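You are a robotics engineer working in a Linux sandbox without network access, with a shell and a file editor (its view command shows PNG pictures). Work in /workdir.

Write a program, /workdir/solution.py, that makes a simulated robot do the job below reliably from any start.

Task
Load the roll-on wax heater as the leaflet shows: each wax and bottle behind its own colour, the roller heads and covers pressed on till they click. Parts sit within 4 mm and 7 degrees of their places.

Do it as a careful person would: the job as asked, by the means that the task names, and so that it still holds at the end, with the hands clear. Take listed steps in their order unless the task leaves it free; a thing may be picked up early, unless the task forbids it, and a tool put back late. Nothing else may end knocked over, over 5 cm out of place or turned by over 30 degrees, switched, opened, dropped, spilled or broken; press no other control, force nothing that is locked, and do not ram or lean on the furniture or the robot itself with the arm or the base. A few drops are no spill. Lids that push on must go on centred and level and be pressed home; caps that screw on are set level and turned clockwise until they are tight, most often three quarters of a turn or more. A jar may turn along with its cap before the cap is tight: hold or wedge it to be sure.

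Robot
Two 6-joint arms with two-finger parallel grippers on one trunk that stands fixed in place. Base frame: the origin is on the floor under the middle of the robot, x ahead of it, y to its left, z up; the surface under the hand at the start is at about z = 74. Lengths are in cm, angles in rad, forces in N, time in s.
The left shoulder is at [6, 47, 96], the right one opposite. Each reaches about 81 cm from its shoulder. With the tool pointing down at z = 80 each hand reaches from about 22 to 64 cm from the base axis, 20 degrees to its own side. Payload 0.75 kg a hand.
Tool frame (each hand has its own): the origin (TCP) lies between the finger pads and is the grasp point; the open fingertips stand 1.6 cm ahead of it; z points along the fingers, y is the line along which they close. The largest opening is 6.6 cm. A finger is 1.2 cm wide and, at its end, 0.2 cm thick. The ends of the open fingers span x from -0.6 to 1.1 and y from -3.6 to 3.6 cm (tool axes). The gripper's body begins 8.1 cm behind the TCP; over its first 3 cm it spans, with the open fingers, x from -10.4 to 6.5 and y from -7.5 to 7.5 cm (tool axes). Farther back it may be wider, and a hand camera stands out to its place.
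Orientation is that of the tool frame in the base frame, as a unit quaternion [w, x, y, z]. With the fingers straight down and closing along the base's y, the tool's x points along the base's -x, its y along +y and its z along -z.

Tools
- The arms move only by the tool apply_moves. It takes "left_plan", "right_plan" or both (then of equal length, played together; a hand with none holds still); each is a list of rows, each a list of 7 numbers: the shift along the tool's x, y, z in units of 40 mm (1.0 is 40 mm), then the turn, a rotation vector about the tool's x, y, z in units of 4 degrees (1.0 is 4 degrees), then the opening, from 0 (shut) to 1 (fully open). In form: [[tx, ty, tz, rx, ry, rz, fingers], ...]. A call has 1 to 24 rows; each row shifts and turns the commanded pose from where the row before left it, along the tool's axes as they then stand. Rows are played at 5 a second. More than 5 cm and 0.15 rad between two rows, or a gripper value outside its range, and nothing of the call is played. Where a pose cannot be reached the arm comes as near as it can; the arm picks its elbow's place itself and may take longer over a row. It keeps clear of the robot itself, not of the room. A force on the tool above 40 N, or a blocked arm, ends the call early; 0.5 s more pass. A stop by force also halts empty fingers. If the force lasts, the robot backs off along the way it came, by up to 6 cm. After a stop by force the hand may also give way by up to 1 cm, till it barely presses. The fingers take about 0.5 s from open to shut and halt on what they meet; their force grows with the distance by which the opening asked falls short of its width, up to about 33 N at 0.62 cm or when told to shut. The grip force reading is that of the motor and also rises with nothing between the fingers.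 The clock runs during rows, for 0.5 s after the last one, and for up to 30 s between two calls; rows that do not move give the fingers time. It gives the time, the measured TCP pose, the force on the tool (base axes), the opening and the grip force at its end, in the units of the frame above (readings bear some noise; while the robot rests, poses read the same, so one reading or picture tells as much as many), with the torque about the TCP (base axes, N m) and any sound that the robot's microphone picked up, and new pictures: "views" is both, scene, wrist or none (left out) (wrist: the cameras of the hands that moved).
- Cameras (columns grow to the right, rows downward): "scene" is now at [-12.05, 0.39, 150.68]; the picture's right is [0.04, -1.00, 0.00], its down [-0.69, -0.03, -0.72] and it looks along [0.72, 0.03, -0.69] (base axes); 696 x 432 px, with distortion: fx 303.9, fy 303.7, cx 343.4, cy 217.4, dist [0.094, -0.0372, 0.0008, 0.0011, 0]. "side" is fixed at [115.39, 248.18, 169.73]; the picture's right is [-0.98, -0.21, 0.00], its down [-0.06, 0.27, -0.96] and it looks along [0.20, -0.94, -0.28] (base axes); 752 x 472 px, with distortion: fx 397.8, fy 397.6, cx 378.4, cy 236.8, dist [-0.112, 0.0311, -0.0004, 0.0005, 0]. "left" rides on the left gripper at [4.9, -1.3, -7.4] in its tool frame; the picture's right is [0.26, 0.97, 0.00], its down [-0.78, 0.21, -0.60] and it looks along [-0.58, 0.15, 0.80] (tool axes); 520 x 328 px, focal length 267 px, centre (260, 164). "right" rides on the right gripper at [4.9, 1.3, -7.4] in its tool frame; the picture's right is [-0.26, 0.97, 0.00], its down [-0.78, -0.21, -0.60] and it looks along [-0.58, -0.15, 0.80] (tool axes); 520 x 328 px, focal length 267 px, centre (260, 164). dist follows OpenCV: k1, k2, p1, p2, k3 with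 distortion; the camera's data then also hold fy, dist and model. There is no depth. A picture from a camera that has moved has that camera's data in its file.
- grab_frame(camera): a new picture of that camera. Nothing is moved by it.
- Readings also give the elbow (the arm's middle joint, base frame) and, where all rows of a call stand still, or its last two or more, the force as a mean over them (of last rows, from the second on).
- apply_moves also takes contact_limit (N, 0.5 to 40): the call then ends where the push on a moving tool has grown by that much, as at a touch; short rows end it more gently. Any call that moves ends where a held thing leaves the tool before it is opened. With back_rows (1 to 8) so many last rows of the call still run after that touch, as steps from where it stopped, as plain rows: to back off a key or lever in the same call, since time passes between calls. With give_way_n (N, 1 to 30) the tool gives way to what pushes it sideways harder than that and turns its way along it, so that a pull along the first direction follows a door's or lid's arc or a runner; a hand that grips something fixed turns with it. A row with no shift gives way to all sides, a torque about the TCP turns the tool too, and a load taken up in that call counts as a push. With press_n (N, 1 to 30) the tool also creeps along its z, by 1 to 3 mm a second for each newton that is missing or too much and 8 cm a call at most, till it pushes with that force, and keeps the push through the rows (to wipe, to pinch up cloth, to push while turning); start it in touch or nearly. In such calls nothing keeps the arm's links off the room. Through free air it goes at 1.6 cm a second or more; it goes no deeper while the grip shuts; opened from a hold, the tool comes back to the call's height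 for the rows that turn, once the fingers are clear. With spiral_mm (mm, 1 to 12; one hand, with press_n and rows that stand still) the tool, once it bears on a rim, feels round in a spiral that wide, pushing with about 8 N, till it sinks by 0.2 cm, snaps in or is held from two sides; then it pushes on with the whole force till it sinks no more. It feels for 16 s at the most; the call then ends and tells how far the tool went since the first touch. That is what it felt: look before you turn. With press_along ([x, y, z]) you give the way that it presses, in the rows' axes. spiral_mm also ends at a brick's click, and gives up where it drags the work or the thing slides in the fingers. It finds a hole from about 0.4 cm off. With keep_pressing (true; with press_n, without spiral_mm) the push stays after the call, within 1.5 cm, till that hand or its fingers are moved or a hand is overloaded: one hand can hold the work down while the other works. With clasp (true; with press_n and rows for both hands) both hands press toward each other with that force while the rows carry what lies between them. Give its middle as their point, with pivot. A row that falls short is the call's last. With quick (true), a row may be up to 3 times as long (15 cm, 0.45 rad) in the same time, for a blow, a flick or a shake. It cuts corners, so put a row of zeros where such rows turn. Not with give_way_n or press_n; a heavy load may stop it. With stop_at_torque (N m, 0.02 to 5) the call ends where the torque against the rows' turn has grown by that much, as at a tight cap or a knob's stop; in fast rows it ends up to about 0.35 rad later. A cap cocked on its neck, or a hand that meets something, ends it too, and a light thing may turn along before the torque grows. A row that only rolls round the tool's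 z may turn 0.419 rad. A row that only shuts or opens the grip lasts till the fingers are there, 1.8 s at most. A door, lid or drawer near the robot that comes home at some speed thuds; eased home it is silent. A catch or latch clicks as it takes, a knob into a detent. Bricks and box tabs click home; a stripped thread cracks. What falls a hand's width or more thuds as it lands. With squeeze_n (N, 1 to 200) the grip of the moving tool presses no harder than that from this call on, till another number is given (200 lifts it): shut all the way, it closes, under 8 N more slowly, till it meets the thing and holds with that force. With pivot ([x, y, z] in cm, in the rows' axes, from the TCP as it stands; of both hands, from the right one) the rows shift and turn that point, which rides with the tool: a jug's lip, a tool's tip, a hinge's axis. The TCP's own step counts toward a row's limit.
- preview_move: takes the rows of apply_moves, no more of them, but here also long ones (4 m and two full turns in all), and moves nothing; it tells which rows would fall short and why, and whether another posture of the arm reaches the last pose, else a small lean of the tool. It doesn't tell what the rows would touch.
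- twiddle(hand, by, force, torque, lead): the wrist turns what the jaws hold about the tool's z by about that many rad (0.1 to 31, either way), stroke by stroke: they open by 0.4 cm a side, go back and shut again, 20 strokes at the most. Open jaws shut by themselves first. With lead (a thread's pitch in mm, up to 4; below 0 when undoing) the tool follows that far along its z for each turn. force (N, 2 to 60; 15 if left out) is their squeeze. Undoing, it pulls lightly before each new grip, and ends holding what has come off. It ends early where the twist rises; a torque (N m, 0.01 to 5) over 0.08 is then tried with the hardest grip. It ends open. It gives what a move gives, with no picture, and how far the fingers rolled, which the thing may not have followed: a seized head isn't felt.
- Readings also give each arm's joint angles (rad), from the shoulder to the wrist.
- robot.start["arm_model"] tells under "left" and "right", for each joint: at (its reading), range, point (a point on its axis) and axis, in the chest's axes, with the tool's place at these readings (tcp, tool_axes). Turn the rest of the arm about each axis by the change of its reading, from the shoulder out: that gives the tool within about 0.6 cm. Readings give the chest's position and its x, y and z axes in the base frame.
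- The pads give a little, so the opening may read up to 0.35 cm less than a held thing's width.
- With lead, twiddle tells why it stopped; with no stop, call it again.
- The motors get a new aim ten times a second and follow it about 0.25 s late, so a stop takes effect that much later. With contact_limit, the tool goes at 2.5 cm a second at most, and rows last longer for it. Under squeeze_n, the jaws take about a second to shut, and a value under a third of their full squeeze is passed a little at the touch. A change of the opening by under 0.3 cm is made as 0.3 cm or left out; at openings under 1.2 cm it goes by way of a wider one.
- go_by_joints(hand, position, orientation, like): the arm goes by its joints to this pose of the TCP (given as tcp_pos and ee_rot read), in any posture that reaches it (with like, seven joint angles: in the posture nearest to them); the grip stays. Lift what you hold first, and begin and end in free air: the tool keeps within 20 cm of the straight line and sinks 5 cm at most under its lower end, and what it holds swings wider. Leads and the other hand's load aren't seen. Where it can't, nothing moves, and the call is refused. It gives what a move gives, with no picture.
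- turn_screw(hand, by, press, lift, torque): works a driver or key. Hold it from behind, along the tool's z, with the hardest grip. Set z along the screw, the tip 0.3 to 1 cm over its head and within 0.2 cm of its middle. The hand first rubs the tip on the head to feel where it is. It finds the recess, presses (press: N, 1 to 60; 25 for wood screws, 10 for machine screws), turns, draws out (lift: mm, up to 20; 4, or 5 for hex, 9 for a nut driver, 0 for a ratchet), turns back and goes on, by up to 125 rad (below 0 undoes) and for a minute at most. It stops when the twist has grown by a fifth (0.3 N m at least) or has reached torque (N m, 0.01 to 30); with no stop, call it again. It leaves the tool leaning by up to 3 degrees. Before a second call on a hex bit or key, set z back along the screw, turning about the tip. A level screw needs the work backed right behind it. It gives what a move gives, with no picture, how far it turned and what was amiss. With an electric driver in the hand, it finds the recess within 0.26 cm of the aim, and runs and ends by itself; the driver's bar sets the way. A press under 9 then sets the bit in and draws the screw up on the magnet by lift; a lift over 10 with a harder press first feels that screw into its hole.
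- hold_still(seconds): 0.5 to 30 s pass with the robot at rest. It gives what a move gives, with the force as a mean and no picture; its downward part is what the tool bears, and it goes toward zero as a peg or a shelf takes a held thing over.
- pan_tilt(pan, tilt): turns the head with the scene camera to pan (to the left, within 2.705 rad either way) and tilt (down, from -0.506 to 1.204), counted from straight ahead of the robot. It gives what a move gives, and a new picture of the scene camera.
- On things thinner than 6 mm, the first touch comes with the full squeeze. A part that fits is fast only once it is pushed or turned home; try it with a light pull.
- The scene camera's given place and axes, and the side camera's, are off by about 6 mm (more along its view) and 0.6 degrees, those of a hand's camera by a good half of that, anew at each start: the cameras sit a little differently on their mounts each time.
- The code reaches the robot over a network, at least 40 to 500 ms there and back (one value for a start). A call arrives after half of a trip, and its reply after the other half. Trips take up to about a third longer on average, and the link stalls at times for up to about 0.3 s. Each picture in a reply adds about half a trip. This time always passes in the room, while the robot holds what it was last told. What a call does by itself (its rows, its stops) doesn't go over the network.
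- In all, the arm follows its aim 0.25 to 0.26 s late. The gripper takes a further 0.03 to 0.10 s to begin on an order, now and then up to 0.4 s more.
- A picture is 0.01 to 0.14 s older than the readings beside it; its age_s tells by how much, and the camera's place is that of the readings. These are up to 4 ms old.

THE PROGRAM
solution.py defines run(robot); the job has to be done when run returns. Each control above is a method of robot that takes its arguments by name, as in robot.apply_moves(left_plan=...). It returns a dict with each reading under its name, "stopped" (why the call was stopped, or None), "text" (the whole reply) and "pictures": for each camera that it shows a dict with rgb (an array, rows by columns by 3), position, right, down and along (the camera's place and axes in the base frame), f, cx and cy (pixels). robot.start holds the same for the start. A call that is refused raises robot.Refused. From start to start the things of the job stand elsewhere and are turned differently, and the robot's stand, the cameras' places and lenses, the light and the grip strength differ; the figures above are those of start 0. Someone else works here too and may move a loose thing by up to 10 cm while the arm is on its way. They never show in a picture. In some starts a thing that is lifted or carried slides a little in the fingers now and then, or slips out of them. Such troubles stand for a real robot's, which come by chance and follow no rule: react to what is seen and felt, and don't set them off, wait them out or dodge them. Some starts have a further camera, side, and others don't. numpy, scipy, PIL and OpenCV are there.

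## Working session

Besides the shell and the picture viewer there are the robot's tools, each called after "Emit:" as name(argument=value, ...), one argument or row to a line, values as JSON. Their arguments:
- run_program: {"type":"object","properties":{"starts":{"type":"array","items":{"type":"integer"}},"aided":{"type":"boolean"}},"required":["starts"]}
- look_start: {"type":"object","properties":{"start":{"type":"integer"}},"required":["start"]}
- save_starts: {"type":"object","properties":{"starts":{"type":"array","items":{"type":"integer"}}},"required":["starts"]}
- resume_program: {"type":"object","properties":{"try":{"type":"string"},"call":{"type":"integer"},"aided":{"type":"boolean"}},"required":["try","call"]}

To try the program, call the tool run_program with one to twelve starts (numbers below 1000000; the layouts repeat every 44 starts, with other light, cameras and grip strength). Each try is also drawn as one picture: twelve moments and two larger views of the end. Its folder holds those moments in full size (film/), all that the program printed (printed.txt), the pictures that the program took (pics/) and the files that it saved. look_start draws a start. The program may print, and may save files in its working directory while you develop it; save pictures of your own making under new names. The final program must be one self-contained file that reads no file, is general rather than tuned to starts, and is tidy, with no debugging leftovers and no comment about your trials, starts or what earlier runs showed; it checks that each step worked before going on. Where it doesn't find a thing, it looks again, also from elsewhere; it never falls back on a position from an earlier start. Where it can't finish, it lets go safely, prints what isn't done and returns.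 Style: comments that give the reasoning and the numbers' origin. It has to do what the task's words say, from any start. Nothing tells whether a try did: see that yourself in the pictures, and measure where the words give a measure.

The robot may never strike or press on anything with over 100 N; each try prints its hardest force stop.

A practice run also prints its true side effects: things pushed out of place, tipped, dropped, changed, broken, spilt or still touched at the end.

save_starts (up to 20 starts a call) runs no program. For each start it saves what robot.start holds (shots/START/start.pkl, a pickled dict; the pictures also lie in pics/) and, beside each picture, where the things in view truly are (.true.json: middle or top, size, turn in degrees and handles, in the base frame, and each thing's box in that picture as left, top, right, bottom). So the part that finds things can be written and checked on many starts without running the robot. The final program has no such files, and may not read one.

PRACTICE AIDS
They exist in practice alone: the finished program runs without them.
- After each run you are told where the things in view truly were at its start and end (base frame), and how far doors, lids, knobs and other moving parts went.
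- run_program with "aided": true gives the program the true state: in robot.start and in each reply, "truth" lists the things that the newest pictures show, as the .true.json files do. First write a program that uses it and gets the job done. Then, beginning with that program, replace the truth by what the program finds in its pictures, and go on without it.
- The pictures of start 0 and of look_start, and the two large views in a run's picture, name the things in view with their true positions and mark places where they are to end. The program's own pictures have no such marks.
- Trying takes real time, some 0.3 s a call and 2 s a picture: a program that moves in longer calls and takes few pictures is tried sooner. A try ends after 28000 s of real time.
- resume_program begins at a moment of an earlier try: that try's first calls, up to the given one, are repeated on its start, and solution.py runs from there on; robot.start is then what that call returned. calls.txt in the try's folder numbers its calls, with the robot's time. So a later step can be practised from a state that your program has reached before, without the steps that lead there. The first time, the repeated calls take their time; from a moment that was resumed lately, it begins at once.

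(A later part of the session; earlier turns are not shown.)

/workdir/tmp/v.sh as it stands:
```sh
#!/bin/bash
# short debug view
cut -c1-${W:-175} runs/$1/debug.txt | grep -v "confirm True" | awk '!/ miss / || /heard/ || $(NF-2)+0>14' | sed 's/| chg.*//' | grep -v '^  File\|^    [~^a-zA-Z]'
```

Emit:
run_program(
  starts=[1,2,4,5,6,7,8,9,10,11,12,13],
  aided=true,
)

```text
start 1: the program ran to its end; ended at 1734 s after 485 calls; force stops 0; side effects: none; picture: runs/018_start1/film.png
truly, at the start (base frame, cm): wax heater dock middle [49.6, -5.2, 75.7], turned 80.0 degrees; wax hand piece middle [49.7, 32.1, 78.7], turned -96.0 degrees; honey wax cartridge middle [58.0, -44.0, 79.7], turned -85.0 degrees; wax hand piece middle [56.6, 31.9, 78.7], turned -93.0 degrees; rose wax cartridge middle [64.9, -44.0, 79.7], turned -89.0 degrees; wax hand piece middle [63.5, 31.7, 78.7], turned -90.0 degrees; aloe wax cartridge middle [51.1, -44.0, 79.7], turned -93.0 degrees; wax cleanser bottle middle [42.8, 32.6, 79.2], turned -102.0 degrees; wax oil bottle middle [44.2, -44.3, 79.2], turned -80.0 degrees; roller head middle [44.2, -33.3, 75.8], turned -95.0 degrees; heater cover middle [42.5, 21.6, 77.4], turned -88.0 degrees; roller head middle [51.1, -33.3, 75.8], turned -89.0 degrees; heater cover middle [49.4, 21.4, 77.4], turned -93.0 degrees; roller head middle [58.0, -33.3, 75.8], turned -83.0 degrees; heater cover middle [56.3, 21.2, 77.4], turned -98.0 degrees; wax tray middle [54.5, -38.5, 74.6], turned -90.0 degrees
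truly, at the end (base frame, cm): wax heater dock middle [27.7, 0.1, 75.7], turned -90.0 degrees; wax hand piece middle [28.4, 8.1, 79.6], turned -90.0 degrees; honey wax cartridge middle [28.5, 8.1, 81.2], turned -90.0 degrees; wax hand piece middle [28.5, 0.1, 79.6], turned -90.0 degrees; rose wax cartridge middle [28.5, 0.0, 81.2], turned -89.0 degrees; wax hand piece middle [28.5, -7.9, 79.6], turned -90.0 degrees; aloe wax cartridge middle [28.4, -8.0, 81.2], turned -89.0 degrees; wax cleanser bottle middle [28.4, 14.8, 80.2], turned 41.0 degrees; wax oil bottle middle [28.5, -14.5, 80.2], turned -175.0 degrees; roller head middle [28.4, -7.9, 87.1], turned -88.0 degrees; heater cover middle [44.6, 24.9, 77.4], turned -91.0 degrees; roller head middle [28.5, 0.0, 87.1], turned -88.0 degrees; heater cover middle [49.4, 21.4, 77.4], turned -93.0 degrees; roller head middle [28.4, 8.1, 87.1], turned -89.0 degrees; heater cover middle [28.5, -7.9, 86.2], turned -89.0 degrees; wax tray middle [54.5, -38.5, 74.6], turned -90.0 degrees
the right arm stopped: stopped in row 4 (right hand): the held thing left the tool; the commanded pose is now the measured one
rose cover: no cover is within reach
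rose cover: no cover is within reach
rose cover: no cover is within reach
rose cover: no cover is within reach
honey cover: no cover is within reach
honey cover: no cover is within reach
honey cover: no cover is within reach
honey cover: no cover is within reach

start 2: the program ran to its end; ended at 1408 s after 506 calls; force stops 0; side effects: none; picture: runs/018_start2/film.png
truly, at the start (base frame, cm): wax heater dock middle [53.3, 3.8, 75.7], turned 167.0 degrees; wax hand piece middle [53.1, 37.2, 78.7], turned -96.0 degrees; honey wax cartridge middle [61.3, -39.0, 79.7], turned -80.0 degrees; wax hand piece middle [60.0, 36.9, 78.7], turned -93.0 degrees; rose wax cartridge middle [68.2, -38.3, 79.7], turned -84.0 degrees; wax hand piece middle [66.9, 36.6, 78.7], turned -90.0 degrees; aloe wax cartridge middle [54.4, -39.6, 79.7], turned -88.0 degrees; wax cleanser bottle middle [46.2, 37.8, 79.2], turned -102.0 degrees; wax oil bottle middle [47.6, -40.6, 79.2], turned -75.0 degrees; roller head middle [46.6, -29.6, 75.8], turned -90.0 degrees; heater cover middle [45.7, 26.8, 77.4], turned -88.0 degrees; roller head middle [53.4, -29.0, 75.8], turned -84.0 degrees; heater cover middle [52.6, 26.5, 77.4], turned -93.0 degrees; roller head middle [60.3, -28.3, 75.8], turned -78.0 degrees; heater cover middle [59.5, 26.2, 77.4], turned -98.0 degrees
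truly, at the end (base frame, cm): wax heater dock middle [27.5, -0.3, 75.7], turned -92.0 degrees; wax hand piece middle [28.5, 7.7, 79.6], turned 88.0 degrees; honey wax cartridge middle [28.4, 7.7, 81.2], turned 88.0 degrees; wax hand piece middle [28.3, -0.4, 79.6], turned 89.0 degrees; rose wax cartridge middle [28.3, -0.3, 81.2], turned -91.0 degrees; wax hand piece middle [28.0, -8.3, 79.6], turned 88.0 degrees; aloe wax cartridge middle [28.0, -8.3, 81.2], turned -92.0 degrees; wax cleanser bottle middle [28.7, 14.3, 80.2], turned 8.0 degrees; wax oil bottle middle [27.9, -15.0, 80.2], turned 14.0 degrees; roller head middle [28.0, -8.3, 87.2], turned -92.0 degrees; heater cover middle [28.0, -8.3, 86.2], turned -91.0 degrees; roller head middle [28.3, -0.3, 87.2], turned -91.0 degrees; heater cover middle [28.3, -0.4, 86.2], turned -91.0 degrees; roller head middle [28.4, 7.7, 87.1], turned -92.0 degrees; heater cover middle [28.5, 7.7, 86.2], turned -91.0 degrees

start 4: the program ran to its end; ended at 1585 s after 576 calls; force stops 0; side effects: none; picture: runs/018_start4/film.png
truly, at the start (base frame, cm): wax heater dock middle [55.0, 2.8, 75.7], turned 66.0 degrees; wax hand piece middle [49.7, 42.6, 78.7], turned -100.0 degrees; honey wax cartridge middle [57.8, -33.6, 79.7], turned -84.0 degrees; wax hand piece middle [56.6, 41.9, 78.7], turned -97.0 degrees; rose wax cartridge middle [64.7, -33.5, 79.7], turned -88.0 degrees; wax hand piece middle [63.5, 41.2, 78.7], turned -94.0 degrees; aloe wax cartridge middle [50.9, -33.7, 79.7], turned -92.0 degrees; wax cleanser bottle middle [42.9, 43.6, 79.2], turned -106.0 degrees; wax oil bottle middle [44.0, -34.1, 79.2], turned -79.0 degrees; roller head middle [43.8, -23.1, 75.8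], turned -94.0 degrees; heater cover middle [41.8, 32.6, 77.4], turned -92.0 degrees; roller head middle [50.7, -23.0, 75.8], turned -88.0 degrees; heater cover middle [48.7, 31.9, 77.4], turned -97.0 degrees; roller head middle [57.6, -22.9, 75.8], turned -82.0 degrees; heater cover middle [55.5, 31.2, 77.4], turned -102.0 degrees; wax tray middle [54.2, -28.2, 74.6], turned -89.0 degrees
truly, at the end (base frame, cm): wax heater dock middle [28.0, 0.6, 75.7], turned -90.0 degrees; wax hand piece middle [28.9, 8.6, 79.6], turned 90.0 degrees; honey wax cartridge middle [28.8, 8.6, 81.2], turned 90.0 degrees; wax hand piece middle [28.8, 0.6, 79.6], turned 90.0 degrees; rose wax cartridge middle [28.8, 0.5, 81.2], turned -90.0 degrees; wax hand piece middle [28.8, -7.5, 79.6], turned 90.0 degrees; aloe wax cartridge middle [28.8, -7.6, 81.2], turned -91.0 degrees; wax cleanser bottle middle [28.9, 15.2, 80.2], turned -9.0 degrees; wax oil bottle middle [28.7, -14.0, 80.2], turned 150.0 degrees; roller head middle [28.8, -7.6, 87.1], turned -91.0 degrees; heater cover middle [28.8, -7.5, 86.2], turned -90.0 degrees; roller head middle [28.8, 0.5, 87.2], turned -91.0 degrees; heater cover middle [28.8, 0.6, 86.2], turned -89.0 degrees; roller head middle [28.8, 8.7, 87.2], turned -91.0 degrees; heater cover middle [28.9, 8.6, 86.2], turned -90.0 degrees; heater tray middle [52.6, 37.1, 74.6], turned -96.0 degrees
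the left arm stopped: stopped in row 24 (left hand): the held thing left the tool; the commanded pose is now the measured one
rose cover: the cover does not go in

start 5: the program ran to its end; ended at 2427 s after 701 calls; force stops 1, the hardest at 40 N; side effects: none; picture: runs/018_start5/film.png
truly, at the start (base frame, cm): wax heater dock middle [53.7, -0.2, 75.7], turned -141.0 degrees; wax hand piece middle [55.2, 37.0, 78.7], turned -93.0 degrees; honey wax cartridge middle [61.8, -39.1, 79.7], turned -87.0 degrees; wax hand piece middle [62.1, 37.1, 78.7], turned -90.0 degrees; rose wax cartridge middle [68.7, -39.3, 79.7], turned -91.0 degrees; wax hand piece middle [69.0, 37.2, 78.7], turned -87.0 degrees; aloe wax cartridge middle [54.9, -38.8, 79.7], turned -95.0 degrees; wax cleanser bottle middle [48.3, 37.3, 79.2], turned -99.0 degrees; wax oil bottle middle [48.0, -38.9, 79.2], turned -82.0 degrees; roller head middle [48.4, -27.9, 75.8], turned -97.0 degrees; heater cover middle [48.4, 26.3, 77.4], turned -85.0 degrees; roller head middle [55.3, -28.1, 75.8], turned -91.0 degrees; heater cover middle [55.3, 26.3, 77.4], turned -90.0 degrees; roller head middle [62.2, -28.4, 75.8], turned -85.0 degrees; heater cover middle [62.2, 26.4, 77.4], turned -95.0 degrees
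truly, at the end (base frame, cm): wax heater dock middle [28.0, -0.2, 75.7], turned -90.0 degrees; wax hand piece middle [28.8, 7.8, 79.6], turned 90.0 degrees; honey wax cartridge middle [28.8, 7.8, 81.2], turned -90.0 degrees; wax hand piece middle [28.8, -0.2, 79.6], turned -90.0 degrees; rose wax cartridge middle [28.8, -0.2, 81.2], turned 90.0 degrees; wax hand piece middle [28.9, -8.3, 79.6], turned -90.0 degrees; aloe wax cartridge middle [28.9, -8.3, 81.2], turned -90.0 degrees; wax cleanser bottle middle [28.7, 14.4, 80.2], turned -13.0 degrees; wax oil bottle middle [28.9, -14.9, 80.2], turned -173.0 degrees; roller head middle [29.0, -8.3, 87.1], turned -90.0 degrees; heater cover middle [28.8, -0.2, 86.2], turned -90.0 degrees; roller head middle [28.8, 7.8, 87.1], turned 90.0 degrees; heater cover middle [28.8, 7.8, 86.2], turned -90.0 degrees; roller head middle [62.2, -28.4, 75.8], turned -85.0 degrees; heater cover middle [62.2, 26.4, 77.4], turned -95.0 degrees
rose cartridge: the right arm stopped: stopped in row 3 (right hand): the force on the tool passed its limit at 40 N (the readings are from after the stop); the commanded pose is now the measured one
rose cartridge: no cartridge is within reach
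rose cartridge: no cartridge is within reach
rose cartridge: no cartridge is within reach
aloe cover: the cover does not go in
aloe cover: the left arm stopped: stopped in row 2 (left hand): the force on the tool changed by as much as was asked; the commanded pose now lies on the row's line, as far along as the tool got
aloe cover: the left arm stopped: stopped in row 5 (left hand): the force on the tool changed by as much as was asked; the commanded pose now lies on the row's line, as far along as the tool got
aloe cover: a pose is beyond the left arm's reach

start 6: the simulator could not run this start; take another

start 7: the program ran to its end; ended at 1462 s after 489 calls; force stops 0; side effects: none; picture: runs/018_start7/film.png
truly, at the start (base frame, cm): wax heater dock middle [51.1, 8.6, 75.7], turned -165.0 degrees; wax hand piece middle [49.2, 41.2, 78.7], turned -91.0 degrees; honey wax cartridge middle [58.0, -34.0, 79.7], turned -85.0 degrees; wax hand piece middle [56.1, 41.6, 78.7], turned -88.0 degrees; rose wax cartridge middle [64.9, -34.0, 79.7], turned -89.0 degrees; wax hand piece middle [63.0, 42.0, 78.7], turned -85.0 degrees; aloe wax cartridge middle [51.1, -34.0, 79.7], turned -93.0 degrees; wax cleanser bottle middle [42.3, 41.1, 79.2], turned -97.0 degrees; wax oil bottle middle [44.2, -34.3, 79.2], turned -80.0 degrees; roller head middle [44.2, -23.3, 75.8], turned -95.0 degrees; heater cover middle [42.9, 30.2, 77.4], turned -83.0 degrees; roller head middle [51.1, -23.3, 75.8], turned -89.0 degrees; heater cover middle [49.8, 30.5, 77.4], turned -88.0 degrees; roller head middle [58.0, -23.3, 75.8], turned -83.0 degrees; heater cover middle [56.7, 30.9, 77.4], turned -93.0 degrees; wax tray middle [54.5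, -28.5, 74.6], turned -90.0 degrees
truly, at the end (base frame, cm): wax heater dock middle [27.5, -0.2, 75.7], turned -89.0 degrees; wax hand piece middle [28.2, 7.7, 79.6], turned 91.0 degrees; honey wax cartridge middle [28.2, 7.7, 81.2], turned -89.0 degrees; wax hand piece middle [28.3, -0.3, 79.6], turned 92.0 degrees; rose wax cartridge middle [28.3, -0.3, 81.2], turned -88.0 degrees; wax hand piece middle [28.5, -8.2, 79.6], turned -89.0 degrees; aloe wax cartridge middle [28.5, -8.2, 81.2], turned -90.0 degrees; wax cleanser bottle middle [28.1, 14.4, 80.2], turned -10.0 degrees; wax oil bottle middle [28.5, -14.8, 80.2], turned 169.0 degrees; roller head middle [28.5, -8.2, 87.1], turned -89.0 degrees; heater cover middle [28.5, -8.2, 86.2], turned -89.0 degrees; roller head middle [28.3, -0.3, 87.1], turned -88.0 degrees; heater cover middle [28.3, -0.3, 86.2], turned -89.0 degrees; roller head middle [28.2, 7.7, 87.1], turned -89.0 degrees; heater cover middle [28.2, 7.7, 86.2], turned -89.0 degrees; heater tray middle [52.8, 36.4, 74.6], turned -87.0 degrees

start 8: the program ran to its end; ended at 1309 s after 454 calls; force stops 0; side effects: none; picture: runs/018_start8/film.png
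truly, at the start (base frame, cm): wax heater dock middle [53.2, -0.3, 75.7], turned -132.0 degrees; wax hand piece middle [48.7, 36.0, 78.7], turned -88.0 degrees; honey wax cartridge middle [58.0, -39.0, 79.7], turned -85.0 degrees; wax hand piece middle [55.6, 36.7, 78.7], turned -85.0 degrees; rose wax cartridge middle [64.9, -39.0, 79.7], turned -89.0 degrees; wax hand piece middle [62.4, 37.5, 78.7], turned -82.0 degrees; aloe wax cartridge middle [51.1, -39.0, 79.7], turned -93.0 degrees; wax cleanser bottle middle [41.8, 35.5, 79.2], turned -94.0 degrees; wax oil bottle middle [44.2, -39.3, 79.2], turned -80.0 degrees; roller head middle [44.2, -28.3, 75.8], turned -95.0 degrees; heater cover middle [43.0, 24.6, 77.4], turned -80.0 degrees; roller head middle [51.1, -28.3, 75.8], turned -89.0 degrees; heater cover middle [49.9, 25.4, 77.4], turned -85.0 degrees; roller head middle [58.0, -28.3, 75.8], turned -83.0 degrees; heater cover middle [56.7, 26.1, 77.4], turned -90.0 degrees; heater tray middle [52.6, 31.2, 74.6], turned -84.0 degrees
truly, at the end (base frame, cm): wax heater dock middle [27.3, -0.2, 75.7], turned -89.0 degrees; wax hand piece middle [28.0, 7.7, 79.6], turned -89.0 degrees; honey wax cartridge middle [28.0, 7.7, 81.2], turned -89.0 degrees; wax hand piece middle [28.1, -0.2, 79.6], turned -89.0 degrees; rose wax cartridge middle [28.1, -0.2, 81.2], turned 90.0 degrees; wax hand piece middle [28.3, -8.2, 79.6], turned -89.0 degrees; aloe wax cartridge middle [28.3, -8.2, 81.2], turned -89.0 degrees; wax cleanser bottle middle [27.9, 14.4, 80.2], turned 40.0 degrees; wax oil bottle middle [28.3, -14.8, 80.2], turned 157.0 degrees; roller head middle [28.4, -8.2, 87.1], turned -89.0 degrees; heater cover middle [28.3, -8.2, 86.2], turned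 -89.0 degrees; roller head middle [28.2, -0.2, 87.1], turned -90.0 degrees; heater cover middle [28.1, -0.2, 86.2], turned -89.0 degrees; roller head middle [28.0, 7.7, 87.1], turned -88.0 degrees; heater cover middle [28.0, 7.7, 86.2], turned -89.0 degrees; heater tray middle [52.6, 31.2, 74.6], turned -84.0 degrees

start 9: the program ran to its end; ended at 1431 s after 493 calls; force stops 0; side effects: none; picture: runs/018_start9/film.png
truly, at the start (base frame, cm): wax heater dock middle [50.2, 3.1, 75.7], turned 155.0 degrees; wax hand piece middle [51.1, 41.7, 78.7], turned -94.0 degrees; honey wax cartridge middle [58.0, -34.0, 79.7], turned -85.0 degrees; wax hand piece middle [58.0, 41.7, 78.7], turned -91.0 degrees; rose wax cartridge middle [64.9, -34.0, 79.7], turned -89.0 degrees; wax hand piece middle [64.9, 41.7, 78.7], turned -88.0 degrees; aloe wax cartridge middle [51.1, -34.0, 79.7], turned -93.0 degrees; wax cleanser bottle middle [44.2, 42.0, 79.2], turned -100.0 degrees; wax oil bottle middle [44.2, -34.3, 79.2], turned -80.0 degrees; roller head middle [44.2, -23.3, 75.8], turned -95.0 degrees; heater cover middle [44.2, 31.0, 77.4], turned -86.0 degrees; roller head middle [51.1, -23.3, 75.8], turned -89.0 degrees; heater cover middle [51.1, 31.0, 77.4], turned -91.0 degrees; roller head middle [58.0, -23.3, 75.8], turned -83.0 degrees; heater cover middle [58.0, 31.0, 77.4], turned -96.0 degrees; heater tray middle [54.5, 36.5, 74.6], turned -90.0 degrees
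truly, at the end (base frame, cm): wax heater dock middle [27.3, 0.5, 75.7], turned -90.0 degrees; wax hand piece middle [28.1, 8.5, 79.6], turned 90.0 degrees; honey wax cartridge middle [28.2, 8.4, 81.2], turned 91.0 degrees; wax hand piece middle [28.1, 0.5, 79.6], turned 91.0 degrees; rose wax cartridge middle [28.1, 0.5, 81.2], turned -88.0 degrees; wax hand piece middle [28.2, -7.5, 79.6], turned 91.0 degrees; aloe wax cartridge middle [28.2, -7.5, 81.2], turned -89.0 degrees; wax cleanser bottle middle [28.0, 15.2, 80.2], turned -14.0 degrees; wax oil bottle middle [28.3, -14.2, 80.2], turned -174.0 degrees; roller head middle [28.2, -7.5, 87.1], turned -90.0 degrees; heater cover middle [28.2, -7.5, 86.2], turned -89.0 degrees; roller head middle [28.1, 0.5, 87.1], turned -89.0 degrees; heater cover middle [28.1, 0.5, 86.2], turned -88.0 degrees; roller head middle [28.2, 8.4, 87.1], turned -89.0 degrees; heater cover middle [28.1, 8.5, 86.2], turned -89.0 degrees; heater tray middle [54.5, 36.5, 74.6], turned -90.0 degrees

start 10: the program ran to its end; ended at 1384 s after 531 calls; force stops 0; side effects: none; picture: runs/018_start10/film.png
truly, at the start (base frame, cm): wax heater dock middle [54.3, 6.7, 75.7], turned -164.0 degrees; wax hand piece middle [52.8, 41.8, 78.7], turned -93.0 degrees; honey wax cartridge middle [63.0, -34.0, 79.7], turned -85.0 degrees; wax hand piece middle [59.7, 41.9, 78.7], turned -90.0 degrees; rose wax cartridge middle [69.9, -34.0, 79.7], turned -89.0 degrees; wax hand piece middle [66.6, 42.0, 78.7], turned -87.0 degrees; aloe wax cartridge middle [56.1, -34.0, 79.7], turned -93.0 degrees; wax cleanser bottle middle [45.9, 42.0, 79.2], turned -99.0 degrees; wax oil bottle middle [49.2, -34.3, 79.2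], turned -80.0 degrees; roller head middle [49.2, -23.3, 75.8], turned -95.0 degrees; heater cover middle [46.1, 31.0, 77.4], turned -85.0 degrees; roller head middle [56.1, -23.3, 75.8], turned -89.0 degrees; heater cover middle [53.0, 31.1, 77.4], turned -90.0 degrees; roller head middle [63.0, -23.3, 75.8], turned -83.0 degrees; heater cover middle [59.9, 31.2, 77.4], turned -95.0 degrees; heater tray middle [56.3, 36.7, 74.6], turned -89.0 degrees
truly, at the end (base frame, cm): wax heater dock middle [28.3, 0.8, 75.7], turned -91.0 degrees; wax hand piece middle [29.2, 8.8, 79.6], turned -90.0 degrees; honey wax cartridge middle [29.1, 8.8, 81.2], turned -90.0 degrees; wax hand piece middle [29.1, 0.7, 79.6], turned 89.0 degrees; rose wax cartridge middle [29.1, 0.7, 81.2], turned 89.0 degrees; wax hand piece middle [29.0, -7.2, 79.6], turned -91.0 degrees; aloe wax cartridge middle [29.0, -7.2, 81.2], turned -91.0 degrees; wax cleanser bottle middle [29.2, 15.5, 80.2], turned 2.0 degrees; wax oil bottle middle [29.0, -13.7, 80.2], turned 159.0 degrees; roller head middle [29.0, -7.2, 87.2], turned -89.0 degrees; heater cover middle [29.0, -7.2, 86.2], turned -90.0 degrees; roller head middle [29.1, 0.7, 87.1], turned -90.0 degrees; heater cover middle [29.1, 0.7, 86.2], turned -91.0 degrees; roller head middle [29.1, 8.8, 87.1], turned -90.0 degrees; heater cover middle [29.2, 8.8, 86.2], turned -90.0 degrees; heater tray middle [56.3, 36.7, 74.6], turned -89.0 degrees

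start 11: the simulator could not run this start; take another

start 12: the program ran to its end; ended at 2136 s after 600 calls; force stops 0; side effects: none; picture: runs/018_start12/film.png
truly, at the start (base frame, cm): wax heater dock middle [51.3, -7.0, 75.7], turned -21.0 degrees; wax hand piece middle [51.1, 31.7, 78.7], turned -94.0 degrees; honey wax cartridge middle [55.1, -44.1, 79.7], turned -91.0 degrees; wax hand piece middle [58.0, 31.7, 78.7], turned -91.0 degrees; rose wax cartridge middle [62.0, -44.8, 79.7], turned -95.0 degrees; wax hand piece middle [64.9, 31.7, 78.7], turned -88.0 degrees; aloe wax cartridge middle [48.2, -43.4, 79.7], turned -99.0 degrees; wax cleanser bottle middle [44.2, 32.0, 79.2], turned -100.0 degrees; wax oil bottle middle [41.3, -42.9, 79.2], turned -86.0 degrees; roller head middle [42.5, -32.0, 75.8], turned -101.0 degrees; heater cover middle [44.2, 21.0, 77.4], turned -86.0 degrees; roller head middle [49.4, -32.7, 75.8], turned -95.0 degrees; heater cover middle [51.1, 21.0, 77.4], turned -91.0 degrees; roller head middle [56.2, -33.5, 75.8], turned -89.0 degrees; heater cover middle [58.0, 21.0, 77.4], turned -96.0 degrees; heater tray middle [54.5, 26.5, 74.6], turned -90.0 degrees
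truly, at the end (base frame, cm): wax heater dock middle [27.5, -0.7, 75.7], turned -91.0 degrees; wax hand piece middle [28.4, 7.2, 79.6], turned -91.0 degrees; honey wax cartridge middle [28.4, 7.2, 81.2], turned 90.0 degrees; wax hand piece middle [28.3, -0.8, 79.6], turned -90.0 degrees; rose wax cartridge middle [28.3, -0.7, 81.2], turned -90.0 degrees; wax hand piece middle [28.2, -8.7, 79.6], turned -90.0 degrees; aloe wax cartridge middle [28.2, -8.7, 81.2], turned -90.0 degrees; wax cleanser bottle middle [28.5, 13.9, 80.2], turned 13.0 degrees; wax oil bottle middle [28.0, -15.4, 80.2], turned -176.0 degrees; roller head middle [28.3, -8.7, 87.1], turned -90.0 degrees; heater cover middle [28.2, -8.7, 86.2], turned -90.0 degrees; roller head middle [28.2, -0.7, 87.2], turned -90.0 degrees; heater cover middle [28.3, -0.8, 86.2], turned -89.0 degrees; roller head middle [45.6, -6.6, 75.1], turned -6.0 degrees; heater cover middle [28.4, 7.2, 86.2], turned -90.0 degrees; wax tray middle [52.2, -38.3, 74.6], turned -96.0 degrees
honey roller head: the right arm stopped: stopped in row 4 (right hand): the held thing left the tool; the commanded pose is now the measured one
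honey roller head: the fingers missed the roller head (opening 1.2 cm)
honey roller head: the hand did not come to rest over the roller head
honey roller head: the roller head does not go in
aloe cover: the right hand has no free way

start 13: the program ran to its end; ended at 1698 s after 555 calls; force stops 0; side effects: none; picture: runs/018_start13/film.png
truly, at the start (base frame, cm): wax heater dock middle [53.7, -0.2, 75.7], turned -105.0 degrees; wax hand piece middle [56.1, 36.7, 78.7], turned -94.0 degrees; honey wax cartridge middle [63.0, -39.0, 79.7], turned -85.0 degrees; wax hand piece middle [63.0, 36.7, 78.7], turned -91.0 degrees; rose wax cartridge middle [69.9, -39.0, 79.7], turned -89.0 degrees; wax hand piece middle [69.9, 36.7, 78.7], turned -88.0 degrees; aloe wax cartridge middle [56.1, -39.0, 79.7], turned -93.0 degrees; wax cleanser bottle middle [49.2, 37.0, 79.2], turned -100.0 degrees; wax oil bottle middle [49.2, -39.3, 79.2], turned -80.0 degrees; roller head middle [49.2, -28.3, 75.8], turned -95.0 degrees; heater cover middle [49.2, 26.0, 77.4], turned -86.0 degrees; roller head middle [56.1, -28.3, 75.8], turned -89.0 degrees; heater cover middle [56.1, 26.0, 77.4], turned -91.0 degrees; roller head middle [63.0, -28.3, 75.8], turned -83.0 degrees; heater cover middle [63.0, 26.0, 77.4], turned -96.0 degrees; heater tray middle [59.5, 31.5, 74.6], turned -90.0 degrees
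truly, at the end (base frame, cm): wax heater dock middle [27.3, -0.2, 75.7], turned -90.0 degrees; wax hand piece middle [28.1, 7.8, 79.6], turned -90.0 degrees; honey wax cartridge middle [28.2, 7.8, 81.2], turned 89.0 degrees; wax hand piece middle [28.1, -0.2, 79.6], turned -90.0 degrees; rose wax cartridge middle [28.1, -0.3, 81.2], turned -90.0 degrees; wax hand piece middle [28.2, -8.1, 79.6], turned -90.0 degrees; aloe wax cartridge middle [28.1, -8.2, 81.2], turned -89.0 degrees; wax cleanser bottle middle [28.0, 14.4, 80.2], turned -3.0 degrees; wax oil bottle middle [28.2, -14.9, 80.2], turned -176.0 degrees; roller head middle [28.1, -8.2, 87.1], turned -89.0 degrees; heater cover middle [28.2, -8.1, 86.2], turned -90.0 degrees; roller head middle [28.2, -0.3, 87.1], turned -90.0 degrees; heater cover middle [28.1, -0.2, 86.2], turned -90.0 degrees; roller head middle [28.2, 7.8, 87.1], turned -90.0 degrees; heater cover middle [28.1, 7.8, 86.2], turned 89.0 degrees
aloe cover: the left arm stopped: stopped in row 4 (left hand): the force on the tool changed by as much as was asked; the commanded pose now lies on the row's line, as far along as the tool got
rose cover: the left arm stopped: stopped in row 5 (left hand): the force on the tool changed by as much as was asked; the commanded pose now lies on the row's line, as far along as the tool got
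```

```bash
cd /workdir; ls runs | grep 018; free -g; tmp/v.sh 018_start1 | tail -70
```

```text
018_start1
018_start10
018_start11
018_start12
018_start13
018_start2
018_start4
018_start5
018_start6
018_start7
018_start8
018_start9
               total        used        free      shared  buff/cache   available
Mem:               3           0           3           0           0           3
Swap:              0           0           0
   #289 v2 mid [-8.01 0.65 16.45] foot [-7.99 0.62 15.05] yaw 1.0 lean 1.1 sup 0.78/45 true mid [-8.10 0.40 16.50] yaw 1 tilt 1 
   #294 v1 mid [-8.07 0.63 14.57] foot [-8.07 0.64 13.17] yaw 0.5 lean 0.3 sup 0.84/23 true mid [-8.10 0.40 14.60] yaw 1 tilt 3 
      #297 r miss r[0.29 -0.20 0.17] p[0.02 0.07 0.22] F [-0.20 0.20 16.60] w 2.31 
      #298 r miss r[-0.04 -0.19 0.10] p[0.15 -0.06 -0.17] F [2.00 4.60 21.60] w 2.31 {'heard': 'snap'}
   #304 v2 mid [-7.93 0.78 13.07] foot [-7.93 0.80 11.67] yaw 0.3 lean 0.5 sup 0.82/60 true mid [-8.00 0.70 13.10] yaw 1 tilt 2 
#304 SEAT aloe cover t 887.2 cpu 176
  plan [44.71 24.48 74.23] None
  plan [49.58 21.08 74.21] None
  plan [56.51 20.07 74.18] ('left', 180, -18, -6)
   #315 v3 mid [7.89 0.82 19.71] foot [8.05 0.80 16.79] yaw -0.7 lean 3.1 sup 0.64/153 true mid [7.80 0.70 19.60] yaw 0 tilt 3 
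   #323 v3 mid [7.93 0.59 13.28] foot [7.88 0.57 10.36] yaw 0.5 lean 1.0 sup 0.72/159 true mid [7.80 0.40 13.30] yaw 1 tilt 0 
      #325 l miss r[-0.64 -0.45 -0.21] p[-0.11 -0.22 0.50] F [-0.30 -1.50 14.50] w 3.67 
      #326 l miss r[-0.65 -0.47 -0.28] p[-0.12 -0.23 0.50] F [-0.70 0.90 17.90] w 3.67 
      #327 l miss r[-0.57 -0.61 -0.59] p[-0.15 -0.21 0.49] F [-0.30 1.50 21.70] w 3.67 
      #328 l miss r[-0.54 -0.81 -0.79] p[-0.16 -0.22 0.46] F [0.30 -2.90 32.10] w 3.67 
   #333 v3 mid [7.89 0.42 12.85] foot [7.81 0.53 9.93] yaw 2.6 lean 2.8 sup 0.72/142 true mid [7.90 0.40 13.10] yaw 1 tilt 1 
   #339 v3 mid [7.90 1.01 13.32] foot [7.93 0.92 10.40] yaw -1.6 lean 1.9 sup 0.71/147 true mid [7.80 0.90 13.30] yaw -1 tilt 2 
   #344 v3 mid [7.93 0.84 13.17] foot [7.92 0.77 10.25] yaw -0.3 lean 1.4 sup 0.67/156 true mid [7.80 0.70 13.20] yaw 0 tilt 1 
      #347 l miss r[-0.21 -0.09 0.06] p[-0.08 -0.11 -0.07] F [2.20 -1.90 14.70] w 3.67 
      #348 l miss r[0.04 0.01 0.12] p[-0.16 -0.11 -0.10] F [0.20 -0.50 17.60] w 3.67 {'heard': 'snap'}
   #354 v2 mid [8.03 0.77 12.07] foot [8.04 0.85 9.15] yaw 0.9 lean 1.4 sup 0.64/122 true mid [8.00 0.80 12.20] yaw 1 tilt 0 
#354 SEAT rose cover t 1024.2 cpu 201
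  plan [44.71 24.48 74.23] None
  plan [49.23 21.27 74.27] None
!!! rose cover: no cover is within reach
#358 dock [27.50 -0.85 74.00] -89.4 [([27.7, 0.1, 75.7], -90.0)]
#369 survey [('[42.36 32.75]', 0.85), ('[44.23 -44.17]', 0.82), ('[44.44 24.48]', 0.79), ('[49.22 20.95]', 0.69)] missing 0
  plan [44.44 24.48 74.36] None
  plan [49.22 20.95 74.38] None
!!! rose cover: no cover is within reach
#370 dock [27.50 -0.85 74.00] -89.5 [([27.7, 0.1, 75.7], -90.0)]
#381 survey [('[42.50 32.52]', 0.85), ('[44.21 -44.20]', 0.85), ('[44.42 24.78]', 0.77), ('[49.18 21.31]', 0.75)] missing 0
  plan [44.42 24.78 74.38] None
  plan [49.18 21.31 74.37] None
!!! rose cover: no cover is within reach
#382 dock [27.50 -0.85 74.00] -89.5 [([27.7, 0.1, 75.7], -90.0)]
#393 survey [('[42.44 32.13]', 0.86), ('[44.22 -44.19]', 0.84), ('[44.37 24.50]', 0.79), ('[49.15 20.98]', 0.76)] missing 0
  plan [44.37 24.50 74.36] None
  plan [49.15 20.98 74.37] None
!!! rose cover: no cover is within reach
#393 SEAT honey cover t 1330.5 cpu 371
  plan [44.37 24.50 74.36] None
  plan [49.15 20.98 74.37] None
!!! honey cover: no cover is within reach
#394 dock [27.50 -0.85 74.00] -89.4 [([27.7, 0.1, 75.7], -90.0)]
#405 survey [('[42.11 32.55]', 0.85), ('[44.27 -44.22]', 0.84), ('[49.15 21.65]', 0.74), ('[44.04 25.19]', 0.73)] missing 0
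  plan [44.04 25.19 74.38] None
  plan [49.15 21.65 74.39] None
!!! honey cover: no cover is within reach
#406 dock [27.50 -0.86 74.00] -89.5 [([27.7, 0.1, 75.7], -90.0)]
#417 survey [('[42.05 32.63]', 0.86), ('[44.27 -44.17]', 0.84), ('[44.36 25.08]', 0.74), ('[49.18 21.64]', 0.73)] missing 0
  plan [44.36 25.08 74.39] None
  plan [49.18 21.64 74.37] None
!!! honey cover: no cover is within reach
#418 dock [27.50 -0.86 74.00] -89.4 [([27.7, 0.1, 75.7], -90.0)]
#429 survey [('[41.73 32.66]', 0.86), ('[44.24 -44.20]', 0.84), ('[44.41 24.98]', 0.78), ('[49.24 21.55]', 0.75)] missing 0
  plan [44.41 24.98 74.38] None
  plan [49.24 21.55 74.38] None
!!! honey cover: no cover is within reach
#429 SEAT blue bottle t 1547.0 cpu 465
  plan [41.73 32.66 74.40] ('left', 330, 0, 0)
   #442 v2 mid [-14.31 0.31 15.65] foot [-14.23 0.16 10.93] yaw 29.8 lean 2.1 sup 0.80/64 true mid [-14.30 0.20 15.50] yaw -50 tilt 3 
   #447 v1 mid [-14.53 0.55 8.87] foot [-14.49 0.54 4.15] yaw 29.8 lean 0.5 sup 0.77/28 true mid [-14.70 0.50 8.70] yaw -49 tilt 1 
      #450 l miss r[-0.09 -0.17 0.16] p[-0.10 -0.10 0.21] F [-1.10 0.20 14.70] w 2.96 
   #456 v2 mid [-14.61 0.73 6.17] foot [-14.66 0.72 1.44] yaw 30.2 lean 0.6 sup 0.79/61 true mid [-14.70 0.70 6.20] yaw -49 tilt 0 
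#456 SEAT purple bottle t 1628.3 cpu 474
  plan [44.24 -44.20 74.41] ('right', 0, 10, 0)
   #468 v2 mid [14.66 1.41 21.48] foot [14.61 1.16 16.76] yaw 1.0 lean 3.1 sup 0.79/61 true mid [14.60 1.30 21.50] yaw -85 tilt 1 
   #473 v1 mid [14.56 0.65 8.54] foot [14.62 0.64 3.81] yaw 0.3 lean 0.7 sup 0.65/32 true mid [14.70 0.40 8.50] yaw -85 tilt 2 
   #482 v2 mid [14.63 0.80 6.15] foot [14.68 0.79 1.42] yaw -0.3 lean 0.6 sup 0.80/62 true mid [14.60 0.80 6.20] yaw -85 tilt 0 
```

View /workdir/runs/018_start1/film.png

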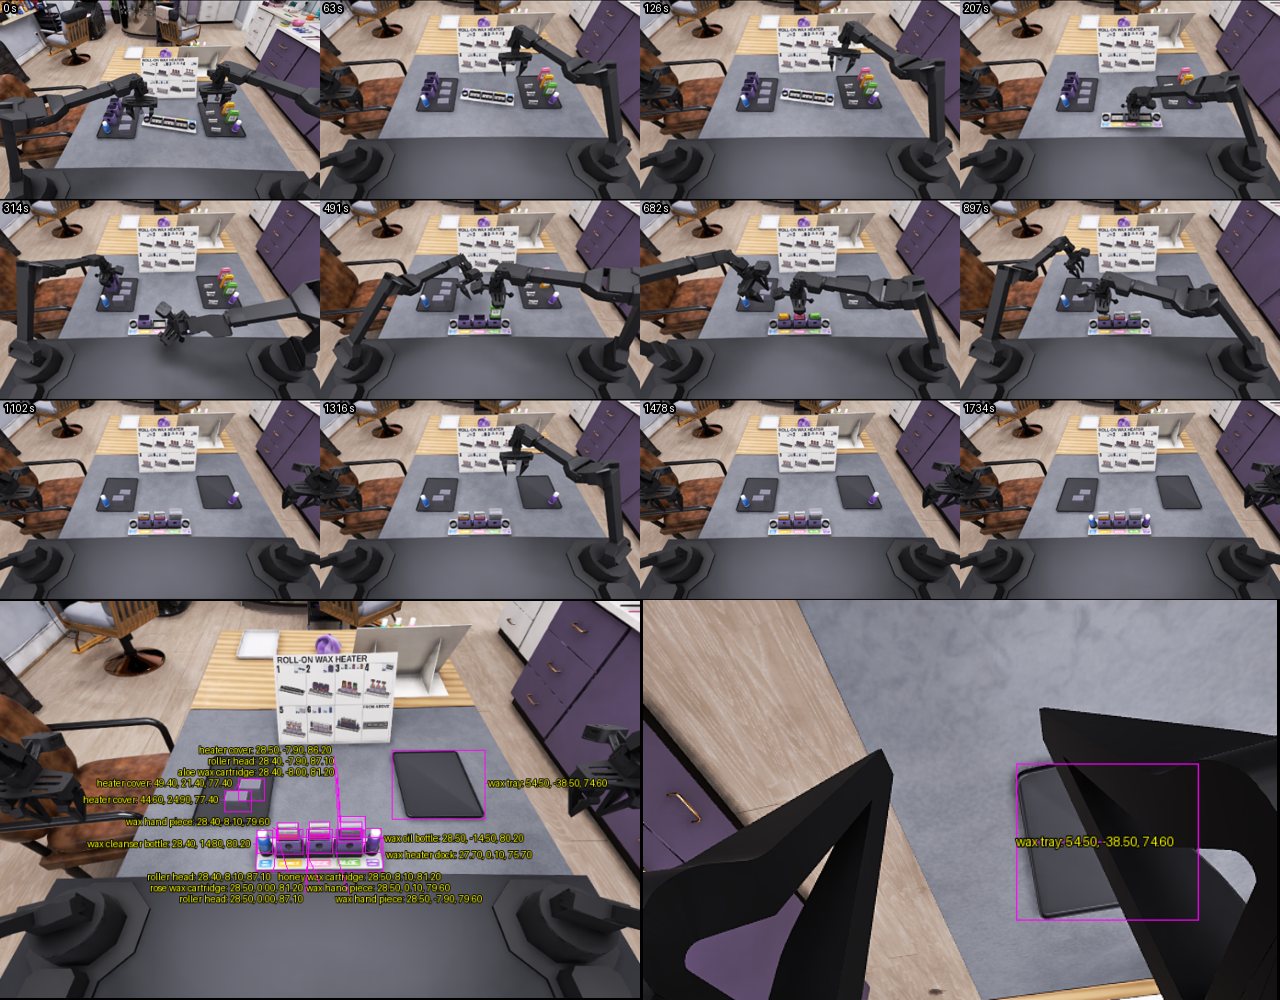

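```bash
cd /workdir; tmp/v.sh 018_start5 | sed -n '/SEAT rose cartridge/,$p' | cut -c1-170 | head -150
```

```text
#190 SEAT rose cartridge t 520.6 cpu 108
  plan [68.81 -39.43 74.46] ('right', 180, 0, 17)
   #203 v2 mid [0.58 1.08 17.75] foot [0.44 0.87 12.46] yaw -0.2 lean 2.8 sup 0.80/179 true mid [0.60 1.00 17.70] yaw 1 tilt 3 
   #208 v1 mid [-0.16 0.63 16.00] foot [-0.18 0.61 10.70] yaw 0.4 lean 0.3 sup 0.80/89 true mid [-0.20 0.60 16.10] yaw 1 tilt 0 
      #216 r miss r[0.18 -0.35 -0.16] p[0.07 0.10 0.38] F [0.20 1.60 19.90] w 2.32 
      #217 r miss r[0.34 -0.35 -0.16] p[0.07 0.11 0.36] F [2.40 3.00 28.20] w 2.32 
   #223 v2 mid [0.01 0.74 7.65] foot [0.06 0.79 2.35] yaw -0.1 lean 0.8 sup 0.64/79 true mid [0.00 0.70 7.70] yaw 1 tilt 0 
  #230 TROUBLE the right arm stopped: stopped in row 3 (right hand): the force on the tool passed its limit at 40 N (the readings are from after the stop); the commanded 
!!! rose cartridge: the right arm stopped: stopped in row 3 (right hand): the force on the tool passed its limit at 40 N (the readings are from after the stop); the comma
#235 dock [28.47 -1.36 74.00] -89.9 [([28.0, -0.2, 75.7], -90.0)]
#276 survey [('[55.19 26.18]', 0.83), ('[61.99 26.11]', 0.83), ('[48.71 26.55]', 0.82), ('[48.07 37.62]', 0.81), ('[48.62 -27.56]', 0.81), ('[47.81 -38.63]', 0.8), ('[55.
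!!! rose cartridge: no cartridge is within reach
#277 dock [28.47 -1.37 74.00] -89.9 [([28.0, -0.2, 75.7], -90.0)]
#318 survey [('[55.08 26.18]', 0.84), ('[61.87 26.14]', 0.83), ('[48.65 26.69]', 0.81), ('[47.78 -38.65]', 0.81), ('[47.97 37.67]', 0.8), ('[48.69 -27.59]', 0.79), ('[55.
!!! rose cartridge: no cartridge is within reach
#319 dock [28.47 -1.37 74.00] -90.0 [([28.0, -0.2, 75.7], -90.0)]
#360 survey [('[55.07 26.18]', 0.84), ('[61.86 26.14]', 0.84), ('[48.78 26.65]', 0.82), ('[47.40 -38.40]', 0.81), ('[48.05 37.63]', 0.8), ('[48.73 -27.65]', 0.78), ('[55.
!!! rose cartridge: no cartridge is within reach
#360 SEAT aloe roller head t 1324.5 cpu 470
  plan [48.73 -27.65 74.40] ('right', 0, 0, 0)
   #370 v2 mid [8.10 1.48 16.28] foot [8.09 1.51 14.88] yaw 0.2 lean 1.0 sup 0.73/50 true mid [8.10 1.60 16.40] yaw 1 tilt 1 
   #375 v1 mid [7.97 0.59 14.30] foot [7.97 0.59 12.90] yaw 0.4 lean 0.2 sup 0.67/26 true mid [8.10 0.70 14.40] yaw 1 tilt 1 
      #378 r miss r[0.44 -0.08 -0.21] p[-0.03 0.11 0.28] F [0.80 0.70 18.10] w 2.32 
      #379 r miss r[0.03 0.15 -0.13] p[-0.08 0.07 -0.16] F [0.90 1.40 18.10] w 2.32 {'heard': 'snap'}
   #385 v2 mid [7.99 0.64 13.05] foot [7.99 0.65 11.65] yaw -0.3 lean 0.1 sup 0.78/63 true mid [8.00 0.70 13.10] yaw 1 tilt 0 
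#385 SEAT rose roller head t 1391.5 cpu 474
#385 SEAT honey roller head t 1391.5 cpu 474
  plan [55.17 -27.93 74.45] ('right', 0, 18, 0)
   #396 v2 mid [-8.36 1.61 15.91] foot [-8.39 1.61 14.51] yaw 1.0 lean 1.4 sup 0.68/51 true mid [-8.30 1.50 15.90] yaw 1 tilt 3 
   #401 v1 mid [-8.04 0.55 14.32] foot [-8.03 0.56 12.92] yaw 0.7 lean 0.7 sup 0.67/29 true mid [-8.10 0.50 14.50] yaw 0 tilt 4 
      #404 r miss r[0.36 -0.01 0.16] p[-0.12 0.11 0.24] F [-1.80 -1.80 16.30] w 2.32 
      #405 r miss r[0.12 -0.12 0.30] p[-0.13 0.08 0.06] F [1.00 1.70 17.40] w 2.32 
      #406 r miss r[0.12 -0.10 0.14] p[-0.15 0.10 -0.03] F [-1.30 -1.10 24.90] w 2.32 
      #407 r miss r[-0.13 -0.17 0.04] p[-0.18 0.06 -0.21] F [0.00 2.80 28.80] w 2.32 {'heard': 'snap'}
   #413 v2 mid [-8.05 0.72 13.08] foot [-8.04 0.72 11.68] yaw -0.7 lean 0.3 sup 0.77/63 true mid [-8.00 0.70 13.10] yaw 0 tilt 1 
#413 SEAT aloe cover t 1461.8 cpu 480
  plan [48.78 26.65 74.39] ('left', 0, 10, -12)
   #428 v3 mid [7.00 0.76 18.49] foot [6.93 0.79 15.57] yaw 0.1 lean 1.5 sup 0.70/130 true mid [7.10 0.90 18.40] yaw 0 tilt 3 
   #436 v3 mid [7.80 0.83 12.83] foot [7.79 0.83 9.90] yaw 0.3 lean 0.3 sup 0.75/128 true mid [7.90 1.00 12.90] yaw 0 tilt 1 
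      #438 l miss r[-0.23 0.20 0.65] p[0.25 0.16 0.58] F [-0.60 3.40 16.90] w 3.68 
      #439 l miss r[-0.31 0.12 0.67] p[0.27 0.17 0.56] F [0.10 -0.20 22.50] w 3.68 
      #440 l miss r[-0.14 -0.20 0.79] p[0.32 0.17 0.48] F [-0.20 1.30 26.50] w 3.68 
      #441 l miss r[-0.14 -0.52 0.83] p[0.35 0.21 0.40] F [-0.40 -1.00 31.40] w 3.72 
   #446 v3 mid [7.91 1.05 12.59] foot [7.84 0.80 9.68] yaw -1.1 lean 5.0 sup 0.72/132 true mid [7.90 1.10 12.70] yaw 0 tilt 5 
   #452 v3 mid [7.61 0.56 12.71] foot [7.64 0.59 9.78] yaw -1.1 lean 0.9 sup 0.69/138 true mid [7.70 0.70 12.80] yaw 1 tilt 1 
   #457 v3 mid [7.65 0.60 12.89] foot [7.71 0.60 9.96] yaw 1.1 lean 1.2 sup 0.67/139 true mid [7.70 0.80 12.90] yaw 3 tilt 1 
   #462 v3 mid [7.79 0.71 13.02] foot [7.67 0.79 10.10] yaw 2.6 lean 2.7 sup 0.69/139 true mid [7.90 0.90 13.10] yaw 3 tilt 2 
   #467 v3 mid [7.88 0.94 13.06] foot [7.88 0.88 10.13] yaw -0.3 lean 1.3 sup 0.66/160 true mid [7.80 1.20 13.00] yaw 1 tilt 2 
   #472 v3 mid [7.75 0.72 12.88] foot [7.71 0.79 9.96] yaw 2.2 lean 1.6 sup 0.70/140 true mid [7.80 0.90 12.90] yaw 3 tilt 0 
   #477 v3 mid [7.91 0.68 13.14] foot [8.05 0.64 10.22] yaw 0.1 lean 2.9 sup 0.68/131 true mid [7.90 0.90 13.20] yaw 1 tilt 1 
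   #482 v3 mid [8.10 0.79 13.35] foot [7.99 0.74 10.43] yaw 0.9 lean 2.3 sup 0.65/162 true mid [8.10 0.80 13.30] yaw 2 tilt 2 
!!! aloe cover: the cover does not go in
#486 dock [28.46 -1.33 74.00] -90.0 [([28.0, -0.2, 75.7], -90.0)]
   #494 v3 mid [7.10 -0.04 18.04] foot [7.03 0.06 15.12] yaw 1.7 lean 2.3 sup 0.66/132 true mid [7.20 0.20 17.90] yaw 2 tilt 2 
  #496 TROUBLE the left arm stopped: stopped in row 2 (left hand): the force on the tool changed by as much as was asked; the commanded pose now lies on the row's line, a
!!! aloe cover: the left arm stopped: stopped in row 2 (left hand): the force on the tool changed by as much as was asked; the commanded pose now lies on the row's line, 
#500 dock [28.47 -1.32 74.00] -90.0 [([28.0, -0.2, 75.7], -90.0)]
  #503 TROUBLE the left arm stopped: stopped in row 7 (left hand): the force on the tool changed by as much as was asked; the commanded pose now lies on the row's line, a
#545 survey [('[55.00 26.09]', 0.84), ('[61.45 26.10]', 0.83), ('[48.03 37.70]', 0.83), ('[47.54 26.54]', 0.81), ('[47.56 -38.49]', 0.8), ('[61.84 -27.92]', 0.72)] missin
  plan [47.54 26.54 74.39] ('left', 180, -18, 0)
   #556 v3 mid [7.27 -0.16 19.38] foot [7.21 -0.02 16.46] yaw 1.1 lean 3.0 sup 0.70/142 true mid [7.40 0.10 19.50] yaw 2 tilt 3 
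  #558 TROUBLE the left arm stopped: stopped in row 5 (left hand): the force on the tool changed by as much as was asked; the commanded pose now lies on the row's line, a
!!! aloe cover: the left arm stopped: stopped in row 5 (left hand): the force on the tool changed by as much as was asked; the commanded pose now lies on the row's line, 
#562 dock [28.44 -1.36 74.00] -89.9 [([28.0, -0.2, 75.7], -90.0)]
   #569 v3 mid [7.60 -0.77 21.26] foot [7.60 -0.70 18.34] yaw 1.7 lean 1.4 sup 0.48/142 true mid [6.90 0.10 21.00] yaw 1 tilt 14 
   #577 v3 mid [7.54 1.26 13.36] foot [8.11 1.20 10.49] yaw -1.2 lean 11.3 sup 0.62/139 true mid [7.30 1.60 13.50] yaw -1 tilt 13 
!!! aloe cover: a pose is beyond the left arm's reach
  #580 TROUBLE the left arm stopped: stopped in row 6 (left hand): the force on the tool changed by as much as was asked; the commanded pose now lies on the row's line, a
#582 SEAT rose cover t 2090.1 cpu 678
  plan [48.04 26.61 74.52] ('left', 180, 0, 0)
   #593 v3 mid [0.03 0.61 15.21] foot [-0.07 0.59 12.29] yaw -0.2 lean 1.8 sup 0.71/140 true mid [0.10 0.80 15.20] yaw 1 tilt 3 
   #601 v3 mid [-0.09 0.80 13.27] foot [-0.12 0.75 10.34] yaw 1.6 lean 1.1 sup 0.67/164 true mid [0.00 0.80 13.40] yaw 1 tilt 1 
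   #606 v3 mid [-0.17 0.76 13.22] foot [-0.13 0.74 10.29] yaw 1.2 lean 1.0 sup 0.67/163 true mid [0.00 0.80 13.30] yaw 1 tilt 1 
      #609 l miss r[-0.01 0.08 0.25] p[0.00 0.02 -0.10] F [-0.50 -0.10 16.60] w 3.68 
      #610 l miss r[0.15 0.24 0.33] p[-0.07 0.09 -0.20] F [1.10 -1.40 22.50] w 3.68 {'heard': 'snap'}
   #616 v2 mid [-0.06 0.65 12.11] foot [-0.09 0.69 9.19] yaw -0.1 lean 1.0 sup 0.67/117 true mid [0.00 0.80 12.20] yaw 0 tilt 0 
#616 SEAT honey cover t 2174.3 cpu 692
  plan [55.07 26.83 74.28] ('left', 180, 0, 0)
   #627 v3 mid [-8.27 0.38 19.39] foot [-8.37 0.28 16.47] yaw -0.8 lean 2.7 sup 0.62/161 true mid [-8.30 0.30 19.40] yaw 0 tilt 3 
   #635 v3 mid [-8.05 0.47 13.28] foot [-8.01 0.52 10.35] yaw 0.5 lean 1.4 sup 0.69/161 true mid [-8.10 0.40 13.30] yaw 0 tilt 1 
   #640 v3 mid [-8.23 0.76 13.27] foot [-8.27 0.71 10.34] yaw -1.0 lean 1.3 sup 0.70/169 true mid [-8.30 0.80 13.30] yaw -1 tilt 2 
      #643 l miss r[0.09 -0.14 -0.02] p[0.04 0.04 -0.15] F [0.90 -1.20 15.80] w 3.68 {'heard': 'snap'}
   #649 v2 mid [-8.06 0.75 12.10] foot [-8.05 0.76 9.17] yaw -0.1 lean 0.4 sup 0.75/134 true mid [-8.00 0.80 12.20] yaw 0 tilt 0 
#649 SEAT blue bottle t 2264.5 cpu 707
  plan [48.03 37.70 74.42] ('left', 0, 10, 0)
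   #659 v2 mid [-14.79 0.55 20.96] foot [-14.84 0.71 16.24] yaw 0.2 lean 2.1 sup 0.79/74 true mid [-14.70 0.60 21.00] yaw 77 tilt 2 
   #664 v1 mid [-14.67 0.81 8.46] foot [-14.68 0.84 3.73] yaw -0.0 lean 0.4 sup 0.77/28 true mid [-14.70 0.80 8.30] yaw 76 tilt 1 
      #667 l miss r[-0.19 -0.14 0.22] p[0.04 -0.13 0.23] F [0.10 0.20 15.90] w 2.96 
   #673 v2 mid [-14.66 0.79 6.16] foot [-14.69 0.82 1.43] yaw 0.2 lean 0.5 sup 0.81/61 true mid [-14.60 0.70 6.20] yaw 77 tilt 0 
#673 SEAT purple bottle t 2332.9 cpu 716
  plan [47.56 -38.49 74.41] ('right', 0, 0, 0)
   #684 v2 mid [14.19 1.31 15.93] foot [14.39 1.35 11.20] yaw 0.1 lean 2.5 sup 0.72/74 true mid [14.40 1.50 15.90] yaw -83 tilt 1 
   #689 v1 mid [14.78 0.74 8.79] foot [14.71 0.80 4.07] yaw 0.2 lean 1.1 sup 0.71/28 true mid [15.10 0.90 8.60] yaw -83 tilt 2 
   #698 v2 mid [14.57 0.81 6.19] foot [14.66 0.90 1.47] yaw 0.2 lean 1.5 sup 0.76/54 true mid [14.70 0.90 6.20] yaw -83 tilt 0 
```

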